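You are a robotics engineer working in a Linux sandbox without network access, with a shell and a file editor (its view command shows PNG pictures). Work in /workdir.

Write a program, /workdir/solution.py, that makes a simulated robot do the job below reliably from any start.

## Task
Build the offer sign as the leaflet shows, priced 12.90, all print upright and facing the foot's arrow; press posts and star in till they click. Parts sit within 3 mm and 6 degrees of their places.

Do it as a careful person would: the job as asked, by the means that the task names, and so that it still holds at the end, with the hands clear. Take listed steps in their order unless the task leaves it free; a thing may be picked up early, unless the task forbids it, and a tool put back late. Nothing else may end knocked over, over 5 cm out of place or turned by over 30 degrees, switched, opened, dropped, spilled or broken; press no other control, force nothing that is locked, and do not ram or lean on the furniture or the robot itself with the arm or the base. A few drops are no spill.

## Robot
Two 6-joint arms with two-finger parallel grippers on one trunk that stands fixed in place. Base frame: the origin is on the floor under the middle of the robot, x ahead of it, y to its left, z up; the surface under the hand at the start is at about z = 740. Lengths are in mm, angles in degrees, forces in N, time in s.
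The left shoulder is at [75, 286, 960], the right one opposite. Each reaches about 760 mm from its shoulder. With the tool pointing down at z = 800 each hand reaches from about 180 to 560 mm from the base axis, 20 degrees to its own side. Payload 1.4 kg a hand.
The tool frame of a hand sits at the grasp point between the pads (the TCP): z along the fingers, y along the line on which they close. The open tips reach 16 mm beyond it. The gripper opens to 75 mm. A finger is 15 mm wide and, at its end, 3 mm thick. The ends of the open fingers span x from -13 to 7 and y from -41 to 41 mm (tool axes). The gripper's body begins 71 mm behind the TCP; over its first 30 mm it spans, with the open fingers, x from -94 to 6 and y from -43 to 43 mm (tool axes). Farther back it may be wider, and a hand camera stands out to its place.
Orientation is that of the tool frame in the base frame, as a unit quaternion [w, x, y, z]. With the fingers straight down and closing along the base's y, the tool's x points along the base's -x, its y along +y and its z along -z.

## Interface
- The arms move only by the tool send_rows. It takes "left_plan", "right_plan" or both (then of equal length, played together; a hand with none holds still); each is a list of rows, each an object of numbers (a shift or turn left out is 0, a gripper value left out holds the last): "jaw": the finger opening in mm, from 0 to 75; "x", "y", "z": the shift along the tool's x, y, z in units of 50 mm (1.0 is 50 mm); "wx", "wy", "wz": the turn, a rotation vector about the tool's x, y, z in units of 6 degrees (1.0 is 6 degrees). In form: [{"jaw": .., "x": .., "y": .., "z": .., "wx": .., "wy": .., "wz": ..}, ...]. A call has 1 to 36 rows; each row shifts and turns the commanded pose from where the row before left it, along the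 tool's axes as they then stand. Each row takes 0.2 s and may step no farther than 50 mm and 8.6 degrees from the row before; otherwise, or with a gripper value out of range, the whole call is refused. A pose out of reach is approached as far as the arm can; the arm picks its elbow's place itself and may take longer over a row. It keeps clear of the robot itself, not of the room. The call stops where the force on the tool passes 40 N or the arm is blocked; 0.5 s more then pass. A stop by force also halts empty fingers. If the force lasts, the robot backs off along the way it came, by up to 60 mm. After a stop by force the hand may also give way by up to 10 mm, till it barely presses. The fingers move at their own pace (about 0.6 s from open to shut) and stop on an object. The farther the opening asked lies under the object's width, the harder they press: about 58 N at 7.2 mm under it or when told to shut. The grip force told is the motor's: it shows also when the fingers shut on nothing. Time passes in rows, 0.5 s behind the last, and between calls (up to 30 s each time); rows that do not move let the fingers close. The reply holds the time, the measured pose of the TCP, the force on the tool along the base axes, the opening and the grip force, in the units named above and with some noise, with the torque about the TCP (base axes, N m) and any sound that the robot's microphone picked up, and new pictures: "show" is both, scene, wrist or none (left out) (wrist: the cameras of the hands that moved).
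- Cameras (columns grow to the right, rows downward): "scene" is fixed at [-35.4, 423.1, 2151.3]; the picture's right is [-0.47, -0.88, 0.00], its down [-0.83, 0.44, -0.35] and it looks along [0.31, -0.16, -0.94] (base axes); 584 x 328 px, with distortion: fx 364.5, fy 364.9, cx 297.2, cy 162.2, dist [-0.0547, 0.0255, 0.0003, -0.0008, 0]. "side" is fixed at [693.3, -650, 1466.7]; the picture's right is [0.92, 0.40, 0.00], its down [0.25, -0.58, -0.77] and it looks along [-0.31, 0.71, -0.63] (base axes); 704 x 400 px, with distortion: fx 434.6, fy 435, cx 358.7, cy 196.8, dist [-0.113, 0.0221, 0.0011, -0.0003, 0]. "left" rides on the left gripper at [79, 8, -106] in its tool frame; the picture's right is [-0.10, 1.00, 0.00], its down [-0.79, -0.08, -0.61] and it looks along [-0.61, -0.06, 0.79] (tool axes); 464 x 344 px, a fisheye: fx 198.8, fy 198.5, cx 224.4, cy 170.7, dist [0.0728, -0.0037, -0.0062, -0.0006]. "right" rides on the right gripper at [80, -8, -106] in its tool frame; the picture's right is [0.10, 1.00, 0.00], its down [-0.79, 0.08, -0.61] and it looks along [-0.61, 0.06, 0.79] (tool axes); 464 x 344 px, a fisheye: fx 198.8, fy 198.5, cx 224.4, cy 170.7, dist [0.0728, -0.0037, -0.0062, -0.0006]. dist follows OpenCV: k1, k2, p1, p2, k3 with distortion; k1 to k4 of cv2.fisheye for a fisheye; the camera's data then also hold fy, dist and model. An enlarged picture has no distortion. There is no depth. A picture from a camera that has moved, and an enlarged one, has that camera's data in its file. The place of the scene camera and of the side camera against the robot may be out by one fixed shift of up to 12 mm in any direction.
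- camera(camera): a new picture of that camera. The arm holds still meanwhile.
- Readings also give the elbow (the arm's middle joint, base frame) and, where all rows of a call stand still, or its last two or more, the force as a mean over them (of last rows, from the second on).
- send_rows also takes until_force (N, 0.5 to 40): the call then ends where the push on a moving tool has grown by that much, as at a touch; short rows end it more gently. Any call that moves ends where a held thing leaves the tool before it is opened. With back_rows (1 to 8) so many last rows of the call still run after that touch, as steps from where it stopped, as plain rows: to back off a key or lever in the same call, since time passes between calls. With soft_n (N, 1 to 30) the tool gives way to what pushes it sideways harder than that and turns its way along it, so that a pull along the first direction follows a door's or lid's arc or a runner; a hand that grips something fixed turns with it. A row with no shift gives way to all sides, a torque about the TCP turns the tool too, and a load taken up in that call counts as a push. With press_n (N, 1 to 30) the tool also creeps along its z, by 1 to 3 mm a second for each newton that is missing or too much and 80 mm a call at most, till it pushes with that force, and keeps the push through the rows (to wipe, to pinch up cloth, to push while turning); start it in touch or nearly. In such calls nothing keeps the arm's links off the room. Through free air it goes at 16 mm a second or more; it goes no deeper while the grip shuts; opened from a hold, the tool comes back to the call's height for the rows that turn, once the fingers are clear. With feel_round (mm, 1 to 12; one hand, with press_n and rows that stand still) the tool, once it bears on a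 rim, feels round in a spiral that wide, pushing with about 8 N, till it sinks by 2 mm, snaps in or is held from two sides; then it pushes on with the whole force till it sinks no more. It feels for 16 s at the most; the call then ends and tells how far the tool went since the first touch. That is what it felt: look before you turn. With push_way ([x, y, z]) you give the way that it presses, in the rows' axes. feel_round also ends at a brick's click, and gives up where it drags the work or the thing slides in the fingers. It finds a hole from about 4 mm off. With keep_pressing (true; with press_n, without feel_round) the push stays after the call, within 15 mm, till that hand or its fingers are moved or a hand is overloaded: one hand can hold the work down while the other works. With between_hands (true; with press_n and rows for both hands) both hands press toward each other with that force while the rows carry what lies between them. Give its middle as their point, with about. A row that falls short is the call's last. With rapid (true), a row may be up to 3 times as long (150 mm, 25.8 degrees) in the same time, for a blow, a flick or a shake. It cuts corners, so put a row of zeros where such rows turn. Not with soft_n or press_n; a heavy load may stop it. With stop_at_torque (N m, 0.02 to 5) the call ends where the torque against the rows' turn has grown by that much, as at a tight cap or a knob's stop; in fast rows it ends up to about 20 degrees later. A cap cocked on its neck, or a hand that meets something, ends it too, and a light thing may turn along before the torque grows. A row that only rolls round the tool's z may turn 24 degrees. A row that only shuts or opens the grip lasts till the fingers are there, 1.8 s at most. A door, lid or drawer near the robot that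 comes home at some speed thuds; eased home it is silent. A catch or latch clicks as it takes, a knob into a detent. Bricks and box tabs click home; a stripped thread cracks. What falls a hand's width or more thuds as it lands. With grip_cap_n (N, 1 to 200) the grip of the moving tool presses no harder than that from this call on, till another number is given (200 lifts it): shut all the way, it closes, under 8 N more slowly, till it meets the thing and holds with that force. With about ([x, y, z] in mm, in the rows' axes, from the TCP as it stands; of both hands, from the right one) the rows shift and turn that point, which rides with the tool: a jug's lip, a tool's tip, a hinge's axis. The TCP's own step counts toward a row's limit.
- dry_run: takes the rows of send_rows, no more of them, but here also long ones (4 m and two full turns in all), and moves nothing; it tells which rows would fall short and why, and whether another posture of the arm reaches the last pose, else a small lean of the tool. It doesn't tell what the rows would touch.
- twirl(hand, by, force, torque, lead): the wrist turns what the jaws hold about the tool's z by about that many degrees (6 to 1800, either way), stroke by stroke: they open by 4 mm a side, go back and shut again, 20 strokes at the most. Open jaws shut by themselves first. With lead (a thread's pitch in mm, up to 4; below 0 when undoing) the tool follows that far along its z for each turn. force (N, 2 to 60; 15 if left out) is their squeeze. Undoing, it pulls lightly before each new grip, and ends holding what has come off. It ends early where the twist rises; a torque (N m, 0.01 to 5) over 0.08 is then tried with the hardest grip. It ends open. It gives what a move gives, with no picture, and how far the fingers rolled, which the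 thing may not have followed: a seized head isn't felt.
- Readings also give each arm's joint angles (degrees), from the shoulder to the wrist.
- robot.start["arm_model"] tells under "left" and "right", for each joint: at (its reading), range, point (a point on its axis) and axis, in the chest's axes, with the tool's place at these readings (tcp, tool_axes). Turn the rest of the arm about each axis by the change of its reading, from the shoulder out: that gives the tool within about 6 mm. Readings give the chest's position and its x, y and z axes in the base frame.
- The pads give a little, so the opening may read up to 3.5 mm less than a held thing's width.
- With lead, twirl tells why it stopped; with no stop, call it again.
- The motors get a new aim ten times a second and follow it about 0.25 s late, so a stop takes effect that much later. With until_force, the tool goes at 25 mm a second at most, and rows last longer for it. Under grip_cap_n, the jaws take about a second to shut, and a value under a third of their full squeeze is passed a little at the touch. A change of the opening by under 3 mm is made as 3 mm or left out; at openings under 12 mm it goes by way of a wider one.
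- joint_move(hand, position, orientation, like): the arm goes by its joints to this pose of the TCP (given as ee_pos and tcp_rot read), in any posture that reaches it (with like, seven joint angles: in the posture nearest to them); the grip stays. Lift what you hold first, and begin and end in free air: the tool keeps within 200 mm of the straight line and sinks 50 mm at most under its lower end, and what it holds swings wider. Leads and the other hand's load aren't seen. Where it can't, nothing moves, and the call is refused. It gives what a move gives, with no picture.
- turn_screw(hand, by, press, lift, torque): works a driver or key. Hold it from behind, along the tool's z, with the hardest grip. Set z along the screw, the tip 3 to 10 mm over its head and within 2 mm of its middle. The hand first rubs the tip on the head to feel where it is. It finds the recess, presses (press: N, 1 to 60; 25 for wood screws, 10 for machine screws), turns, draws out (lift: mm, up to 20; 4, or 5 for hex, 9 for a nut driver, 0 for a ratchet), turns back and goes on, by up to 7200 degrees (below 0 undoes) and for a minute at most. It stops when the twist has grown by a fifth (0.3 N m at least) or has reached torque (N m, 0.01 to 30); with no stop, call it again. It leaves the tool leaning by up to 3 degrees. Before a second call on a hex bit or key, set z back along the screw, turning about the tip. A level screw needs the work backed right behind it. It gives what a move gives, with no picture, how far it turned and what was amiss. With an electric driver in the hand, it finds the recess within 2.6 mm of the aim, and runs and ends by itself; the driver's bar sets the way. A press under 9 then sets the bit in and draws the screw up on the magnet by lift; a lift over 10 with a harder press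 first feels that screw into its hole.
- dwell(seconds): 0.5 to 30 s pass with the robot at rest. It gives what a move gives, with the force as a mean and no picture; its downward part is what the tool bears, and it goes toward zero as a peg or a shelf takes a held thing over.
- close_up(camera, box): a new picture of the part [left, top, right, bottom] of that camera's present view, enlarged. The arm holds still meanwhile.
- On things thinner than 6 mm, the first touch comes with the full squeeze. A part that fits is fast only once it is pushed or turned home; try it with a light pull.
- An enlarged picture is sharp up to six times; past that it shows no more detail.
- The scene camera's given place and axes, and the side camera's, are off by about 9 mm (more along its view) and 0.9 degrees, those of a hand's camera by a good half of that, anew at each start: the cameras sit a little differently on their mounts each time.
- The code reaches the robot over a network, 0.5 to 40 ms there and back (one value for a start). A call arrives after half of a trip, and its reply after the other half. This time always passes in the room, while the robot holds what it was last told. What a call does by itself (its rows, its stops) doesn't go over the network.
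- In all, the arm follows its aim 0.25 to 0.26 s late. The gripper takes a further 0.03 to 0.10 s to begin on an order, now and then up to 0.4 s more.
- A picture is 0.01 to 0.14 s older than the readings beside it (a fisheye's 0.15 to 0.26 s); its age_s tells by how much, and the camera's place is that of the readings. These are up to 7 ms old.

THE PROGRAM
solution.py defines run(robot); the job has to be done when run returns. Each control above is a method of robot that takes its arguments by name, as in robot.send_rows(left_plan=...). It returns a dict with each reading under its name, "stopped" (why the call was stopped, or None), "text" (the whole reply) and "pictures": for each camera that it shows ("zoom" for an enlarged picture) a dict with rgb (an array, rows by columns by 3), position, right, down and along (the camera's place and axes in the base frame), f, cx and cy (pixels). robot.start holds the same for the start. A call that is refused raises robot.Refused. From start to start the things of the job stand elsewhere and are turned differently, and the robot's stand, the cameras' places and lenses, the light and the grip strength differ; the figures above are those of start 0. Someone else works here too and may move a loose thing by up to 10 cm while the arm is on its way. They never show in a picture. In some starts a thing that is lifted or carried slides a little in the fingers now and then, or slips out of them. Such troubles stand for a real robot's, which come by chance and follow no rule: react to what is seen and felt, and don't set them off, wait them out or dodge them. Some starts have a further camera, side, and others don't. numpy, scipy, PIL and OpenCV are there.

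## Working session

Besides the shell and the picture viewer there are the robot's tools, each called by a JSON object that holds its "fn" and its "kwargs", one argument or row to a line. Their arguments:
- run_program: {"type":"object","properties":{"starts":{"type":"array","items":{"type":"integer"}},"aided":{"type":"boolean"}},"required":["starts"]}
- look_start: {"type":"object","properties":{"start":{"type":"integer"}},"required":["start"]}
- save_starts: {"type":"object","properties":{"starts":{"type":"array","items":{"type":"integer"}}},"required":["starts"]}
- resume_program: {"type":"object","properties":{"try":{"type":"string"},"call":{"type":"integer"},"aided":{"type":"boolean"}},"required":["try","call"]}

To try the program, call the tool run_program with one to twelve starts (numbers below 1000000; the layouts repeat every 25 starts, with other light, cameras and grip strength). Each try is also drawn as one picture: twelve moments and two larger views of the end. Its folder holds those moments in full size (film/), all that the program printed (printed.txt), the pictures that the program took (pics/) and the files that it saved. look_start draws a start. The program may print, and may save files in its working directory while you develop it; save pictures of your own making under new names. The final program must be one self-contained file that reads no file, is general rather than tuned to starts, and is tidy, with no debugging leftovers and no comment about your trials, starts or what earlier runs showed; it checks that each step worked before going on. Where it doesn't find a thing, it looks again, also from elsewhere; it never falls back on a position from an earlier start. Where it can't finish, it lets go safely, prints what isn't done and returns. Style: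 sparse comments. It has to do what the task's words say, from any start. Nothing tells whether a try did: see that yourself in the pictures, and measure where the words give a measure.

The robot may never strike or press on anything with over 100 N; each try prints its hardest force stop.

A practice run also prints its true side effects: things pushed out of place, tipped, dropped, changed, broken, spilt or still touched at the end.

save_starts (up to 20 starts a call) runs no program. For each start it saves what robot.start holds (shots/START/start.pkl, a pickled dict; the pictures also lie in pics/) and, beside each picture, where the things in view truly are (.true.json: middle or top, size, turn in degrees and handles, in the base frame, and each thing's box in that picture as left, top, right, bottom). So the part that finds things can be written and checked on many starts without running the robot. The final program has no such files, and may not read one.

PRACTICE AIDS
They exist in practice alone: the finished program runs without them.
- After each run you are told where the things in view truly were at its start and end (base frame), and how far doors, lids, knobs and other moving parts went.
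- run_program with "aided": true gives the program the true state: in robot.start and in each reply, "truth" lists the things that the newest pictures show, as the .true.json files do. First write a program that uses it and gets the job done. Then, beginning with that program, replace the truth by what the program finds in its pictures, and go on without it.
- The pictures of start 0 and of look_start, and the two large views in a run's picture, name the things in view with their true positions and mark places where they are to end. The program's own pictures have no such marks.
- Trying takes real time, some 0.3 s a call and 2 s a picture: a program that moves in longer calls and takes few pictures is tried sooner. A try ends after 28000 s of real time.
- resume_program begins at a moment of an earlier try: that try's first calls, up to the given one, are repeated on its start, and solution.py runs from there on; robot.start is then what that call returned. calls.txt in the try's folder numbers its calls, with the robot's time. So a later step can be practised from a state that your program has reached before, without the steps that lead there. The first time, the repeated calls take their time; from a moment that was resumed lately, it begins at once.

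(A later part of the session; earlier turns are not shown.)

```bash
cd /workdir; ls; wc -l src/*.py; cat src/a_geom.py src/b_shapes.py
```

```text
an1.py
an2.py
an3.py
an4.py
an5.py
dev.py
ex
lay.py
meas.py
meas2.py
meas3.py
mk.py
mock.py
mont.py
pics
plot.py
runs
shots
solution.py
src
start0
t.py
t2.py
t3.py
t4.py
v
  114 src/a_geom.py
  169 src/b_shapes.py
  258 src/c_fit.py
  102 src/d_find.py
   25 src/dbg.py
  219 src/e_arm.py
   38 src/exp0.py
  233 src/f_cell.py
  242 src/g_plan.py
   35 src/h_job.py
   42 src/kin0.py
 1477 total
"""Builds the offer sign with two soft arms, guided by edge models fitted to the hand cameras' pictures."""
import functools
import itertools
from typing import NamedTuple

import cv2
import numpy as np
from scipy.ndimage import maximum_filter1d
from scipy.sparse.csgraph import dijkstra
from scipy.spatial import ConvexHull
from scipy.spatial.distance import cdist
from scipy.spatial.transform import Rotation


class Trouble(Exception):
    """A step did not work out."""


# ---------------------------------------------------------------- poses (mm, degrees)

DEG = np.pi / 180
EX, EY, EZ = np.eye(3)
TABLE = 740.0


def rot(v):
    return cv2.Rodrigues(np.asarray(v, float) * DEG)[0]


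def rotvec(R):
    v = np.array([R[2, 1] - R[1, 2], R[0, 2] - R[2, 0], R[1, 0] - R[0, 1]]) / 2
    s, c = np.linalg.norm(v), (np.trace(R) - 1) / 2
    if s < 1e-6 and c < 0:
        return cv2.Rodrigues(np.ascontiguousarray(R))[0].ravel() / DEG
    return v * np.arctan2(s, c) / max(s, 1e-12) / DEG


def pose(p=(0, 0, 0), R=None):
    M = np.eye(4)
    M[:3, 3] = p
    if R is not None:
        M[:3, :3] = R
    return M


def shift(x=0.0, y=0.0, z=0.0):
    return pose((x, y, z))


def turn(x=0.0, y=0.0, z=0.0, about=(0, 0, 0)):
    R = rot((x, y, z))
    return pose(about - R @ np.asarray(about, float), R)


def inv(M):
    return pose(-M[:3, :3].T @ M[:3, 3], M[:3, :3].T)


def many(make, *values):
    return np.array([make(*v) for v in itertools.product(*values)])


def spread(poses, P):
    """The points in each of the poses."""
    return P[:, :3] @ np.swapaxes(poses[..., :3, :3], -1, -2) + poses[..., None, :3, 3]


def apply(M, P):
    return np.asarray(P, float) @ M[:3, :3].T + M[:3, 3]


def step(d):
    return pose(d[:3], rot(d[3:]))


def delta(A, B):
    """B as seen from A: shift and rotation vector."""
    D = inv(A) @ B
    return np.r_[D[:3, 3], rotvec(D[:3, :3])]


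def blend(A, B, t):
    return A @ step(delta(A, B) * t)


def flat(x, y, yaw, z=TABLE):
    return pose((x, y, z), rot((0, 0, yaw)))


def yaw_of(M):
    return np.arctan2(M[1, 0], M[0, 0]) / DEG


def tilt_of(M):
    return np.arccos(np.clip(M[2, 2], -1, 1)) / DEG


def wrap(a):
    return (a + 180) % 360 - 180


def norm(v):
    return float(np.linalg.norm(v))


def cross(a, b):
    return a[..., [1, 2, 0]] * b[..., [2, 0, 1]] - a[..., [2, 0, 1]] * b[..., [1, 2, 0]]


def tool(p, yaw=0.0, pitch=0.0, roll=0.0):
    """Fingers down, the camera toward -x turned by yaw; pitch leans them away from the camera's side."""
    return pose(p, rot((0, 0, yaw)) @ rot((0, -pitch, 0)) @ rot((roll, 0, 0)) @ np.diag([-1.0, 1, -1]))


# ---------------------------------------------------------------- shapes: origin under the middle, print toward -y

def span(half, count):
    return np.linspace(-half, half, count)


class Shape:
    """Convex solids with their colours, edges to fit, boxes to keep clear of, and coloured spots to search for."""

    def __init__(self):
        self.planes, self.corners, self.colours, self.edges, self.boxes, self.spots = [], [], [], [], [], []

    def solid(self, points, colour=None):
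        points = np.array(points, float)
        planes = np.unique(ConvexHull(points).equations.round(5), axis=0)
        self.planes.append(planes)
        self.corners.append(points)
        self.colours.append(colour)
        return self

    def line(self, *points, closed=False):
        points = list(points) + list(points[:1]) * closed
        self.edges += [np.array(pair, float) for pair in zip(points, points[1:])]
        return self

    def rect(self, x0, x1, y0, y1, z):
        return self.line((x0, y0, z), (x1, y0, z), (x1, y1, z), (x0, y1, z), closed=True)

    def ring(self, x, y, z, r):
        return self.line(*[(x + r * np.cos(a), y + r * np.sin(a), z) for a in np.arange(16) * np.pi / 8], closed=True)

    def bound(self, *limits):
        limits = np.reshape(limits, (3, 2))
        self.boxes.append((limits.mean(1), np.ptp(limits, axis=1) / 2))
        return self

    def spot(self, colour, xs, ys, zs):
        self.spots += [(colour, p) for p in itertools.product(xs, ys, zs)]
        return self

    def rim(self, x, y, z):
        self.spot('table', span(x - 10, int(x / 16)), (-y, y), [z])
        return self.spot('table', (-x, x), span(y - 14, 2 + int(y / 20)), [z])

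    def block(self, x0, x1, y0, y1, z0, z1, colour=None):
        return self.bound(x0, x1, y0, y1, z0, z1).solid(list(itertools.product((x0, x1), (y0, y1), (z0, z1))), colour)

    def box(self, x0, x1, y0, y1, z0, z1, colour=None, bottom=True):
        self.block(x0, x1, y0, y1, z0, z1, colour).rect(x0, x1, y0, y1, z1)
        if bottom:
            self.rect(x0, x1, y0, y1, z0)
        for x, y in itertools.product((x0, x1), (y0, y1)):
            self.line((x, y, z0), (x, y, z1))
        return self


class Frame:
    """A pose relative to a parent."""

    def __init__(self, name, local, shape=None, parent=None):
        self.name, self.local, self.shape, self.parent = name, local, shape, parent

    @property
    def pose(self):
        return self.local if self.parent is None else self.parent.pose @ self.local

    def chain(self):
        return [self] + (self.parent.chain() if self.parent else [])

    def attach(self, parent):
        self.local = self.pose if parent is None else inv(parent.pose) @ self.pose
        self.parent = parent


SOCKET_X, SOCKET_TOP, SOCKET_FLOOR = 106.0, 34.0, 12.0
POST_TOP, PIN_TOP = 185.0, 197.0
POCKETS = (-66.4, -24.1, 24.1, 66.4)
STAR_MIDDLE = 47.0


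def foot_shape():
    s = Shape().box(-129.6, 129.6, -44.8, 44.8, 0, 11.4, 'dark')
    for x in (-SOCKET_X, SOCKET_X):
        s.box(x - 17.9, x + 17.9, -14.95, 14.95, 11.4, SOCKET_TOP, 'dark').rect(x - 12.35, x + 12.35, -9.4, 9.4, SOCKET_TOP)
    s.spot('dark', span(120, 8), (-35, 0, 35), [10]).spot('yellow', (-7, 7), (-25, -30), [10]).rim(142, 57, 10)
    arrow = [(0, -42.7), (26, -19.7), (-26, -19.7)]
    return s.solid([(x, y, z) for x, y in arrow for z in (11, 11.6)], 'yellow').line(*[(x, y, 11.6) for x, y in arrow], closed=True)


def post_shape():
    s = Shape().block(-5.8, 5.8, -3, 3, 0, POST_TOP).block(-12, 12, -9, 9, 0, 22).rect(-12, 12, -9, 9, 0)
    for y in (-1, 1):
        s.block(-12, 12, 3 * y, 9 * y, 0, POST_TOP).rect(-12, 12, 4.55 * y, 9 * y, POST_TOP)
        for x in (-12, 12):
            s.line((x, 9 * y, 0), (x, 9 * y, POST_TOP)).line((x, 3 * y, 22), (x, 3 * y, POST_TOP - 10))
    return s.block(-2.5, 2.5, -2.5, 2.5, POST_TOP, PIN_TOP - 1).spot('white', [0], (-6, 6), [182])


def cassette_shape():
    s = Shape().box(-92, 92, -9, 9, 0, 24, 'dark')
    for x in (-1, 1):
        s.box(87.4 * x, 99.5 * x, -2.5, 2.5, 0, 76, 'dark')
    for x in POCKETS:
        s.rect(x - 19.65, x + 19.65, -3, 3, 24)
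    return s.spot('dark', span(90, 10), [0], [20]).spot('dark', (-93, 93), [0], (40, 50, 70)).rim(114, 23, 10)


def rail_shape():
    s = Shape().box(-120, 120, -11, 11, 0, 18, 'dark').rect(-15.5, 15.5, -3.1, 3.1, 18)
    s.spot('dark', span(114, 12), (-5, 5), [10]).rim(132, 22, 10)
    return s.ring(SOCKET_X, 0, 18, 4.7).ring(-SOCKET_X, 0, 18, 4.7)


def star_shape():
    def point(k):
        r = 26 if k % 2 else 34
        return r * np.sin(k * np.pi / 12), STAR_MIDDLE + r * np.cos(k * np.pi / 12)

    s = Shape().block(-15, 15, -2.5, 2.5, 0, STAR_MIDDLE, 'orange').bound(-32, 32, -2.5, 2.5, 20, 80)
    for corners in [range(1, 24, 2)] + [(k - 1, k, k + 1) for k in range(0, 24, 2)]:
        s.solid([(x, y, z) for x, z in map(point, corners) for y in (-2.5, 2.5)], 'orange')
    outline = [point(k) for k in range(-9, 10)] + [(15, 17), (15, 0), (-15, 0), (-15, 17)]
    for y in (-2.5, 2.5):
        s.line(*[(x, y, z) for x, z in outline[:-4]]).line(*[(x, y, z) for x, z in outline[-4:]])
    return s.spot('orange', (-20, 0, 20), [0], (32, 62))


def plate_shape(length, height, colour):
    s = Shape().box(-length / 2, length / 2, -2.5, 2.5, 0, height, colour)
    return s if colour == 'white' else s.spot(colour, span(length / 2 - 8, 2 + length // 30), [0], [height - 10])


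def block_shape(length, width, height):
    s = Shape().box(-length / 2, length / 2, -width / 2, width / 2, 0, height, 'wood')
    s.spot('wood', span(length / 2 - 8, 7), span(width / 2 - 8, 4), [height])
    return s.rim(length / 2 + 14, width / 2 + 14, 10)


def leaflet_shape():
    face = [(-210, 0, 0), (210, 0, 0), (210, 148, 257), (-210, 148, 257)]
    s = Shape().solid(face + [(x, y + 1, z) for x, y, z in face], 'white').line(*face, closed=True)
    for z in range(0, 257, 32):
        s.bound(-210, 210, 0.577 * z, 260, 0, min(z + 32, 257))
    for z in (10, 100, 180, 240):
        s.spot('white', (-200, 200) if z > 10 else span(200, 8), [0.577 * z], [z])
    s.spot('dark', (60, 100, 150, 180), [23], [40]).spot('table', span(200, 9), [-15], [0])
    return s.spot('table', (-225, 225), (0, 30), [0])


def finger_shape(side):
    """In the tool's axes, with the pad at y = 0."""
    def points(*P):
        return [(x, y * side, z) for x, y, z in P]

    a, b, c, d = (5, 0, 16), (5, 2.8, 16), (-7.3, 0, 16), (-7.3, 2.8, 16)
    kink, outer, inner, bend = (5, 7.3, -10.1), (5.5, 23.6, -50), (5, 3.2, -50), (5, 0, -10.1)
    heel, fin = (-25.9, 0, -10.1), (-45.4, 2.2, -25)
    s = Shape().solid(points(a, b, c, d, kink, bend, heel, (-25.9, 6.3, -10.1)), 'dark')
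    s.solid(points(kink, bend, heel, (-25.9, 6.3, -10.1), fin, outer, inner, (-45.4, 4.2, -50), (-45.4, 21.6, -50)), 'dark')
    return s.line(*points(outer, kink, b, a, bend)).line(*points(a, c, heel, fin)).line(*points(b, d, c))


FOOT, POST, CASSETTE, RAIL, STAR = foot_shape(), post_shape(), cassette_shape(), rail_shape(), star_shape()
NAME, HEADER, TILE = plate_shape(199, 42, 'white'), plate_shape(199, 42, 'red'), plate_shape(38, 64, 'yellow')
POST_BLOCK, SLAT_BLOCK, TILE_BLOCK = block_shape(150, 70, 34), block_shape(230, 150, 20), block_shape(210, 105, 22)
LEAFLET = leaflet_shape()
FINGERS = finger_shape(1), finger_shape(-1)
PALM = Shape().block(-60, 16, -62, 62, -95, -52, 'dark').block(-75, 0, -38, 38, -180, -95, 'dark')
```

```bash
cd /workdir; cat src/c_fit.py src/d_find.py
```

```text
# ---------------------------------------------------------------- fitting shapes to pictures

COLOURS = [None, 'dark', 'yellow', 'red', 'orange', 'white', 'wood']


def ramp(v, lo, hi):
    return np.clip((v - lo) / (hi - lo), 0, 1)


def colour_masks(rgb):
    """How much each pixel looks like each colour, judged against the teal of the table."""
    smooth = cv2.GaussianBlur(rgb.astype(np.float32), (0, 0), 0.8)
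    red, green, blue = np.log(smooth + 10).transpose(2, 0, 1)
    a, b, v = red - green, blue - green, smooth.max(2)
    teal = (a < -0.11) & (a > -0.5) & (np.abs(b) < 0.15) & (v > 55)
    if teal.mean() > 0.04:
        a, b, v = a - np.median(a[teal]) - 0.22, b - np.median(b[teal]) + 0.02, v / np.median(v[teal])
    else:
        v = v / 140
    strong = ramp(-b, 0.45, 0.65)
    return {'table': ramp(-a, 0.11, 0.16) * ramp(b, -0.2, -0.12) * ramp(v, 0.35, 0.5),
            'dark': ramp(-v, -0.85, -0.68) * ramp(b, -0.25, -0.15) * np.maximum(ramp(a, -0.18, -0.12), ramp(-v, -0.5, -0.35)),
            'yellow': strong * ramp(-a, -0.42, -0.3),
            'orange': strong * ramp(a, 0.28, 0.38) * ramp(-a, -0.8, -0.65),
            'red': ramp(a, 0.35, 0.55) * ramp(b, -0.8, -0.6),
            'wood': ramp(a, 0.06, 0.12) * ramp(-a, -0.42, -0.32) * ramp(-b, 0.12, 0.19) * ramp(b, -0.7, -0.55),
            'white': ramp(a, -0.13, -0.06) * ramp(-a, -0.18, -0.11) * ramp(b, -0.25, -0.17) * ramp(v, 0.6, 0.8)}


class View:
    """An enlarged (pinhole) picture and the frame of the camera that took it."""

    def __init__(self, picture, camera):
        self.rgb, self.camera = np.ascontiguousarray(picture['rgb']), camera
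        self.f, self.centre = picture['f'], np.array([picture['cx'], picture['cy']]) - 0.5
        self.size = np.array(self.rgb.shape[1::-1])
        smooth = cv2.GaussianBlur(self.rgb.astype(np.float32), (0, 0), 0.8)
        self.tone = 60 * np.log(smooth + 25)
        self.masks = {}

    def project(self, P):
        d = apply(inv(self.camera.pose), P)
        return d[..., :2] / np.maximum(d[..., 2:], 1e-3) * self.f + self.centre, d[..., 2]

    def rays(self, uv):
        d = np.c_[(uv - self.centre) / self.f, np.ones(len(uv))] @ self.camera.pose[:3, :3].T
        return d / np.linalg.norm(d, axis=1)[:, None]

    def inside(self, uv, margin=2):
        return np.all((uv > margin) & (uv < self.size - 1 - margin), axis=-1)

    def mask(self, colour):
        if not self.masks:
            self.masks = colour_masks(self.rgb)
        return self.masks[colour]


def sample(image, uv):
    uv = uv.astype(np.float32)
    return cv2.remap(image, uv[..., 0], uv[..., 1], cv2.INTER_LINEAR, borderMode=cv2.BORDER_REPLICATE)


def cast(origin, rays, frames):
    """For each ray: how far it goes, and the frame's number and the colour of the solid that it meets."""
    depth, owner, colour = np.full(len(rays), np.inf), np.full(len(rays), -1), np.zeros(len(rays), int)
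    for i, frame in enumerate(frames):
        M = inv(frame.pose)
        o, d = apply(M, origin), rays @ M[:3, :3].T
        for planes, corners, name in zip(frame.shape.planes, frame.shape.corners, frame.shape.colours):
            middle = corners.mean(0)
            off = middle - o
            radius2 = ((corners - middle) ** 2).sum(1).max()
            near = np.flatnonzero(off @ off - np.maximum(d @ off, 0) ** 2 < radius2)
            if not len(near):
                continue
            slope = planes[:, :3] @ d[near].T
            t = -(planes[:, :3] @ o + planes[:, 3])[:, None] / np.where(np.abs(slope) < 1e-9, 1e-9, slope)
            enter, leave = np.where(slope < 0, t, -np.inf).max(0), np.where(slope >= 0, t, np.inf).min(0)
            hit = (enter < leave - 0.05) & (enter > 0) & (enter < depth[near])
            depth[near[hit]], owner[near[hit]], colour[near[hit]] = enter[hit], i, COLOURS.index(name)
    return depth, owner, colour


class Edges:
    """Points on the visible edges of some frames in one view, with the picture's profile across each."""

    def __init__(self, view, targets, scene, free, gap):
        self.view = view
        eye = view.camera.pose[:3, 3]
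        P, D, who = [], [], []
        for i, frame in enumerate(targets):
            ends = apply(frame.pose, frame.shape.edges)
            uv, z = view.project(ends)
            length = np.linalg.norm(ends[:, 1] - ends[:, 0], axis=1)
            pixels = np.where(z.min(1) > 20, np.linalg.norm(uv[:, 1] - uv[:, 0], axis=1), length * view.f / 80)
            count = np.where(pixels > 4, np.clip(np.maximum(pixels / gap, np.minimum(pixels / 5, 4)), 1, 300), 0).astype(int)
            k = np.repeat(np.arange(len(ends)), count)
            t = (np.arange(len(k)) - np.repeat(np.cumsum(count) - count, count) + 0.5) / count[k]
            margin = np.minimum(0.3, 2.5 / np.maximum(pixels[k], 1))
            along = ends[k, 1] - ends[k, 0]
            P.append(ends[k, 0] + (margin + t * (1 - 2 * margin))[:, None] * along)
            D.append(along / length[k, None])
            who.append(np.full(len(k), i))
        P, D, who = np.concatenate(P), np.concatenate(D), np.concatenate(who)
        uv, z = view.project(P)
        keep = (z > 20) & view.inside(uv, 4)
        P, D, who, uv = P[keep], D[keep], who[keep], uv[keep]
        tangent = view.project(P + 0.1 * D)[0] - uv
        tangent /= np.linalg.norm(tangent, axis=1)[:, None] + 1e-12
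        normal = tangent[:, ::-1] * [1, -1]
        rays = view.rays(np.r_[uv, uv - 2 * normal, uv + 2 * normal])
        depth, owner, colour = [a.reshape(3, -1) for a in cast(eye, rays, scene)]
        distance = np.linalg.norm(P - eye, axis=1)
        own = owner == np.array([scene.index(f) for f in targets])[who]
        keep = (depth[0] > distance - 0.7) & np.all(own[1:] | (depth[1:] > distance - 6), axis=0)
        self.P, self.who, self.uv, self.normal, self.tangent = P[keep], who[keep], uv[keep], normal[keep], tangent[keep]
        self.sides = np.where(own[1:], colour[1:], 0)[:, keep]
        self.outside = ~own[1:, keep]
        self.J = self.jacobian(targets, free)

    def jacobian(self, targets, free):
        C = self.view.camera.pose
        d = apply(inv(C), self.P)
        g = np.c_[self.normal, -(self.normal * d[:, :2]).sum(1) / d[:, 2]] * self.view.f / d[:, 2:] @ C[:3, :3].T
        J = np.zeros((len(g), 6 * len(free)))
        for k, frame in enumerate(free):
            sign = np.array([frame in t.chain() for t in targets], float)[self.who] - (frame in self.view.camera.chain())
            M = frame.pose
            J[:, 6 * k:6 * k + 6] = sign[:, None] * np.c_[g @ M[:3, :3], cross(self.P - M[:3, 3], g) @ M[:3, :3] * DEG]
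        return J

    def profile(self, reach):
        """How much each pixel across each point looks like that edge (0 to 1), and the raw contrast there."""
        offsets = np.arange(-reach - 3, reach + 4)
        uv = self.uv[:, None] + offsets[None, :, None] * self.normal[:, None]
        rows = [sample(self.view.tone, uv + t * self.tangent[:, None]) for t in (-2.5, 0, 2.5)]
        mean = sum(rows) / 3
        across = np.linalg.norm(mean[:, 4:-2] - mean[:, 2:-4], axis=2) / 2
        askew = np.linalg.norm(rows[2] - rows[0], axis=2)[:, 3:-3] / 5
        peak = (across >= maximum_filter1d(across, 3, axis=1)) & self.view.inside(uv[:, 3:-3], 1)
        contrast = np.maximum(across - 1.5 * askew, 0)
        score = peak * contrast ** 2 / (contrast ** 2 + 2.5)
        for index in np.unique(self.sides[self.sides > 0]):
            match = sample(self.view.mask(COLOURS[index]), uv)
            for side, (here, there) in enumerate([(match[:, 1:-5], match[:, 5:-1]), (match[:, 5:-1], match[:, 1:-5])]):
                rows = self.sides[side] == index
                score[rows] *= 0.25 + 0.75 * here[rows]
                rows &= self.outside[1 - side]
                score[rows] *= 1 - 0.4 * there[rows]
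        return score, across


class Belief:
    """The joint uncertainty of all frames: a shift and a turn for each, in its own axes."""

    def __init__(self):
        self.frames, self.cov = [], np.zeros((0, 0))

    def slots(self, frames):
        return np.concatenate([6 * self.frames.index(f) + np.arange(6) for f in frames])

    def loosen(self, frame, sigmas, keep=1.0):
        if frame not in self.frames:
            self.frames.append(frame)
            self.cov = np.pad(self.cov, (0, 6))
        k = self.slots([frame])
        self.cov[k] *= keep
        self.cov[:, k] *= keep
        self.cov[k, k] += np.square(sigmas)


class Fit:
    """Moves the frames, within their uncertainty, until the targets' edges lie on the pictures' edges."""

    def __init__(self, belief, jobs, scene, tries=300):
        self.belief, self.jobs, self.scene = belief, jobs, scene
        involved = [f for view, targets in jobs for t in [view.camera, *targets] for f in t.chain()]
        self.free = [f for f in belief.frames if f in involved]
        k = belief.slots(self.free)
        variance, axes = np.linalg.eigh(belief.cov[np.ix_(k, k)])
        sigma, axes = np.sqrt(variance[variance > 1e-6]), axes[:, variance > 1e-6]
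        self.root, self.gain = axes * sigma, belief.cov[:, k] @ axes / sigma
        self.means, self.state = [f.local for f in belief.frames], np.zeros(len(sigma))
        if tries:
            self.search(tries)
        for width in (2.5, 1.5, 1.0):
            self.refine(width)

    def collect(self, gap):
        self.sets = [Edges(view, targets, self.scene, self.free, gap) for view, targets in self.jobs]
        self.targets = [targets[i] for e, (_, targets) in zip(self.sets, self.jobs) for i in e.who]
        return np.concatenate([e.J for e in self.sets]) @ self.root

    def profiles(self, reach):
        return [np.concatenate(a) for a in zip(*[e.profile(reach) for e in self.sets if len(e.P)])]

    def move(self, state):
        self.state = state
        for frame, mean, d in zip(self.belief.frames, self.means, (self.gain @ state).reshape(-1, 6)):
            frame.local = mean @ step(d)

    def undo(self):
        self.move(0 * self.state)

    def accept(self):
        self.belief.cov = self.belief.cov - self.gain @ (np.eye(len(self.state)) - self.cov) @ self.gain.T

    def search(self, tries):
        J = self.collect(13)
        if len(J) < 6:
            return
        effect, axes = np.linalg.eigh(J.T @ J)
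        axes = axes[:, effect >= min(1.0, effect[-1])]
        J = (J @ axes).astype(np.float32)
        reach = int(np.clip(3 * np.percentile(np.linalg.norm(J, axis=1), 85) + 4, 8, 90))
        score = self.profiles(reach)[0]
        x = np.arange(-reach, reach + 1, dtype=np.float32)
        H = np.random.default_rng(0).normal(size=(tries, J.shape[1])) * np.linspace(0, 1.7, tries)[:, None] ** 0.5

        def cells():
            return np.arange(len(J)) * len(x) + np.clip(np.rint(H.astype(np.float32) @ J.T), -reach, reach).astype(int) + reach

        for width, share in ((reach / 6, 1), (reach / 10, 1), (3, 0.3), (2, 0.3), (1.3, 1)):
            width = max(width, 1.3)
            kernel = np.exp(-0.5 * ((x[:, None] - x) / width) ** 2)
            mass = (score @ kernel).astype(np.float32)
            pull = (((score * x) @ kernel - mass * x) / (mass + 0.3)).astype(np.float32).ravel()
            gain = np.linalg.inv(J.T @ J * (0.125 / width ** 2) + np.eye(J.shape[1]))
            for _ in range(5):
                H = H + (pull[cells()] @ J * (0.25 / width ** 2) - H) @ gain
            merit = np.minimum(mass, 1).ravel()[cells()].sum(1) - 0.7 * (H * H).sum(1)
            H = H[np.argsort(-merit)[:max(1, int(len(H) * share))]]
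        self.move(axes @ H[0])

    def refine(self, width, reach=7):
        J = self.collect(8)
        self.cov, self.weights = np.eye(len(self.state)), np.zeros(len(J))
        if not len(J):
            return
        score, across = self.profiles(reach)
        left, right = np.roll(across, 1, axis=1), np.roll(across, -1, axis=1)
        x = np.arange(-reach, reach + 1) + np.clip((right - left) / (2 * (2 * across - left - right) + 1e-9), -0.5, 0.5)
        rows, d = np.arange(len(J)), np.zeros(J.shape[1])
        for _ in range(6):
            miss = x - (J @ d)[:, None]
            likely = score * np.exp(-0.5 * (miss / width) ** 2)
            best = likely.argmax(1)
            self.weights = likely[rows, best]
            weighted = J.T * self.weights * 0.5
            self.cov = np.linalg.inv(weighted @ J + np.eye(len(d)))
            d = d + self.cov @ (weighted @ miss[rows, best] - self.state - d)
        self.move(self.state + d)

    def support(self, *frames):
        """The share of these frames' edge points that the pictures bear out; next to none if few are in view."""
        w = self.weights[np.array([t in frames for t in self.targets], bool)]
        return float(w.sum() / (len(w) + 4))

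# ---------------------------------------------------------------- finding things on the table

CELL = 4.0
GRID = np.stack(np.meshgrid(np.arange(0, 1100, CELL), np.arange(-720, 840, CELL), indexing='ij'), axis=-1)
RIM = 65


def inset(outline, P):
    """How far inside a convex outline points lie."""
    return -(P[..., :2] @ outline[:, :2].T + outline[:, 2]).max(-1)


class Plan:
    """Pictures redrawn as maps of the table: at a given height, from -1 (not that colour) to 1, or 0 if unseen."""

    def __init__(self, views, hands):
        self.views, self.layers, self.clear = views, {}, []
        for view in views:
            uv = np.stack(np.meshgrid(*[np.arange(0, n, 4) for n in view.size]), axis=-1)
            free = np.isinf(cast(view.camera.pose[:3, 3], view.rays(uv.reshape(-1, 2)), hands)[0])
            free = cv2.erode(free.reshape(uv.shape[:2]).astype(np.float32), np.ones((5, 5)))
            self.clear.append(cv2.resize(free, tuple(view.size.tolist())))

    def layer(self, colour, height):
        if (colour, height) not in self.layers:
            total, seen = 0, 0
            for view, clear in zip(self.views, self.clear):
                uv, depth = view.project(np.dstack([GRID, np.full(GRID.shape[:2], TABLE + height)]))
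                uv = np.clip(uv, -9, 999)
                weight = (view.inside(uv) & (depth > 20)) * sample(clear, uv)
                total, seen = total + weight * (2 * sample(view.mask(colour), uv) - 1), seen + weight
            self.layers[colour, height] = cv2.GaussianBlur((total / np.maximum(seen, 1)).astype(np.float32), (0, 0), 0.7)
        return self.layers[colour, height]

    def table(self):
        """The outline of as much of the table as is in view."""
        teal = cv2.erode((self.layer('table', 0) > 0.5).astype(np.uint8), np.ones((3, 3)))
        count, labels, stats, _ = cv2.connectedComponentsWithStats(teal)
        areas = stats[1:, cv2.CC_STAT_AREA]
        if count < 2 or areas.max() < 400:
            raise Trouble('the table is not in view')
        hull = ConvexHull(GRID[np.isin(labels, 1 + np.flatnonzero(areas > 0.2 * areas.max()))]).equations
        return hull - [0, 0, CELL]

    def candidates(self, family, others, within):
        """The best poses, clear of other things, for a thing and the parts that stand in it; with their scores."""
        spots = [(colour, apply(inv(family[0].pose) @ f.pose, p)) for f in family for colour, p in f.shape.spots]
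        colours = [colour for colour, _ in spots]
        weights = np.array([colours.count(c) ** -0.5 for c in colours])
        layers = [self.layer(c, round(p[2] / 10) * 10) * np.float32(w) for (c, p), w in zip(spots, weights / weights.sum())]
        places, yaws = GRID[RIM // 2:-RIM // 2, RIM // 2:-RIM // 2], np.arange(0, 360, 4)
        rows, columns = places.shape[:2]
        layers, scores = [np.pad(layer, RIM) for layer in layers], np.zeros((len(yaws), rows, columns), np.float32)
        for score, yaw in zip(scores, yaws):
            offsets = np.rint(apply(turn(z=yaw), [p for _, p in spots])[:, :2] / CELL).astype(int) + RIM + RIM // 2
            for layer, (i, j) in zip(layers, offsets):
                score += layer[i:i + rows, j:j + columns]
        scores[:, inset(self.table(), places) < 5] = -1
        for other in others:
            scores[:, np.all(np.abs(apply(inv(other.pose), np.dstack([places, np.full((rows, columns), TABLE)]))
                                    - other.shape.boxes[0][0])[..., :2] < other.shape.boxes[0][1][:2] + 6, axis=2)] = -1
        if within:
            scores[:, np.linalg.norm(places - family[0].pose[:2, 3], axis=2) > within] = -1
        found = []
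        for _ in range(4):
            k, i, j = np.unravel_index(scores.argmax(), scores.shape)
            found.append((float(scores[k, i, j]), flat(*places[i, j], yaws[k])))
            scores[np.abs(wrap(yaws - yaws[k])) < 40, max(i - 15, 0):i + 15, max(j - 15, 0):j + 15] = -1
        return found

    def find(self, family, others, within=None):
        """The candidate that colours and fitted edges bear out best, or None."""
        thing, before, best = family[0], family[0].local, (0.9, None)
        found = self.candidates(family, others, within)
        for score, thing.local in found:
            if score > max(found[0][0] - 0.4, 0.25):
                belief = Belief()
                belief.loosen(thing, (5, 5, 0, 0, 0, 2.5))
                rating = score + Fit(belief, [(view, family) for view in self.views], family, 150).support(*family)
                if rating > best[0]:
                    best = rating, thing.local
        thing.local = before
        return best[1]


# how dark a tile is, on a grid of 4 mm from its top left
FIGURES = {'0': '0144420 1574651 2851572 3931483 4831493 3841593 3753782 3676862 3456632',
           '1': '0135300 1359500 1339500 1119500 1118511 1129611 1239621 2459753 3556553',
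           '2': '0244420 1664661 1431592 1112771 1126841 1377411 2795322 4996653 4666553',
           '5': '0343330 1763320 1852210 2864531 2653572 1321493 2432593 2665772 2456642',
           '7': '1444441 1444781 0112760 0004820 0027510 1149300 1178110 1286111 2254211',
           '9': '0244420 1774651 3831572 3731593 2654793 1344693 1443782 2666952 3466633'}


def read_figure(view, face):
    """The figure printed on a tile at this pose, or None."""
    x, z = np.meshgrid(np.arange(-15.5, 16), np.arange(57.5, 18, -1))
    dark = -sample(view.tone[..., 0], view.project(apply(face, np.dstack([x, 0 * x - 2.5, z])))[0])
    patches = [dark[i:i + 36, j:j + 28].reshape(9, 4, 7, 4).mean((1, 3)).ravel() for i in range(5) for j in range(5)]
    glyphs = [[int(c) for c in glyph.replace(' ', '')] for glyph in FIGURES.values()]
    match = np.corrcoef(glyphs, patches)[:len(glyphs), len(glyphs):].max(1)
    return list(FIGURES)[match.argmax()] if match.max() > 0.85 and np.ptp(dark) > 15 else None
```

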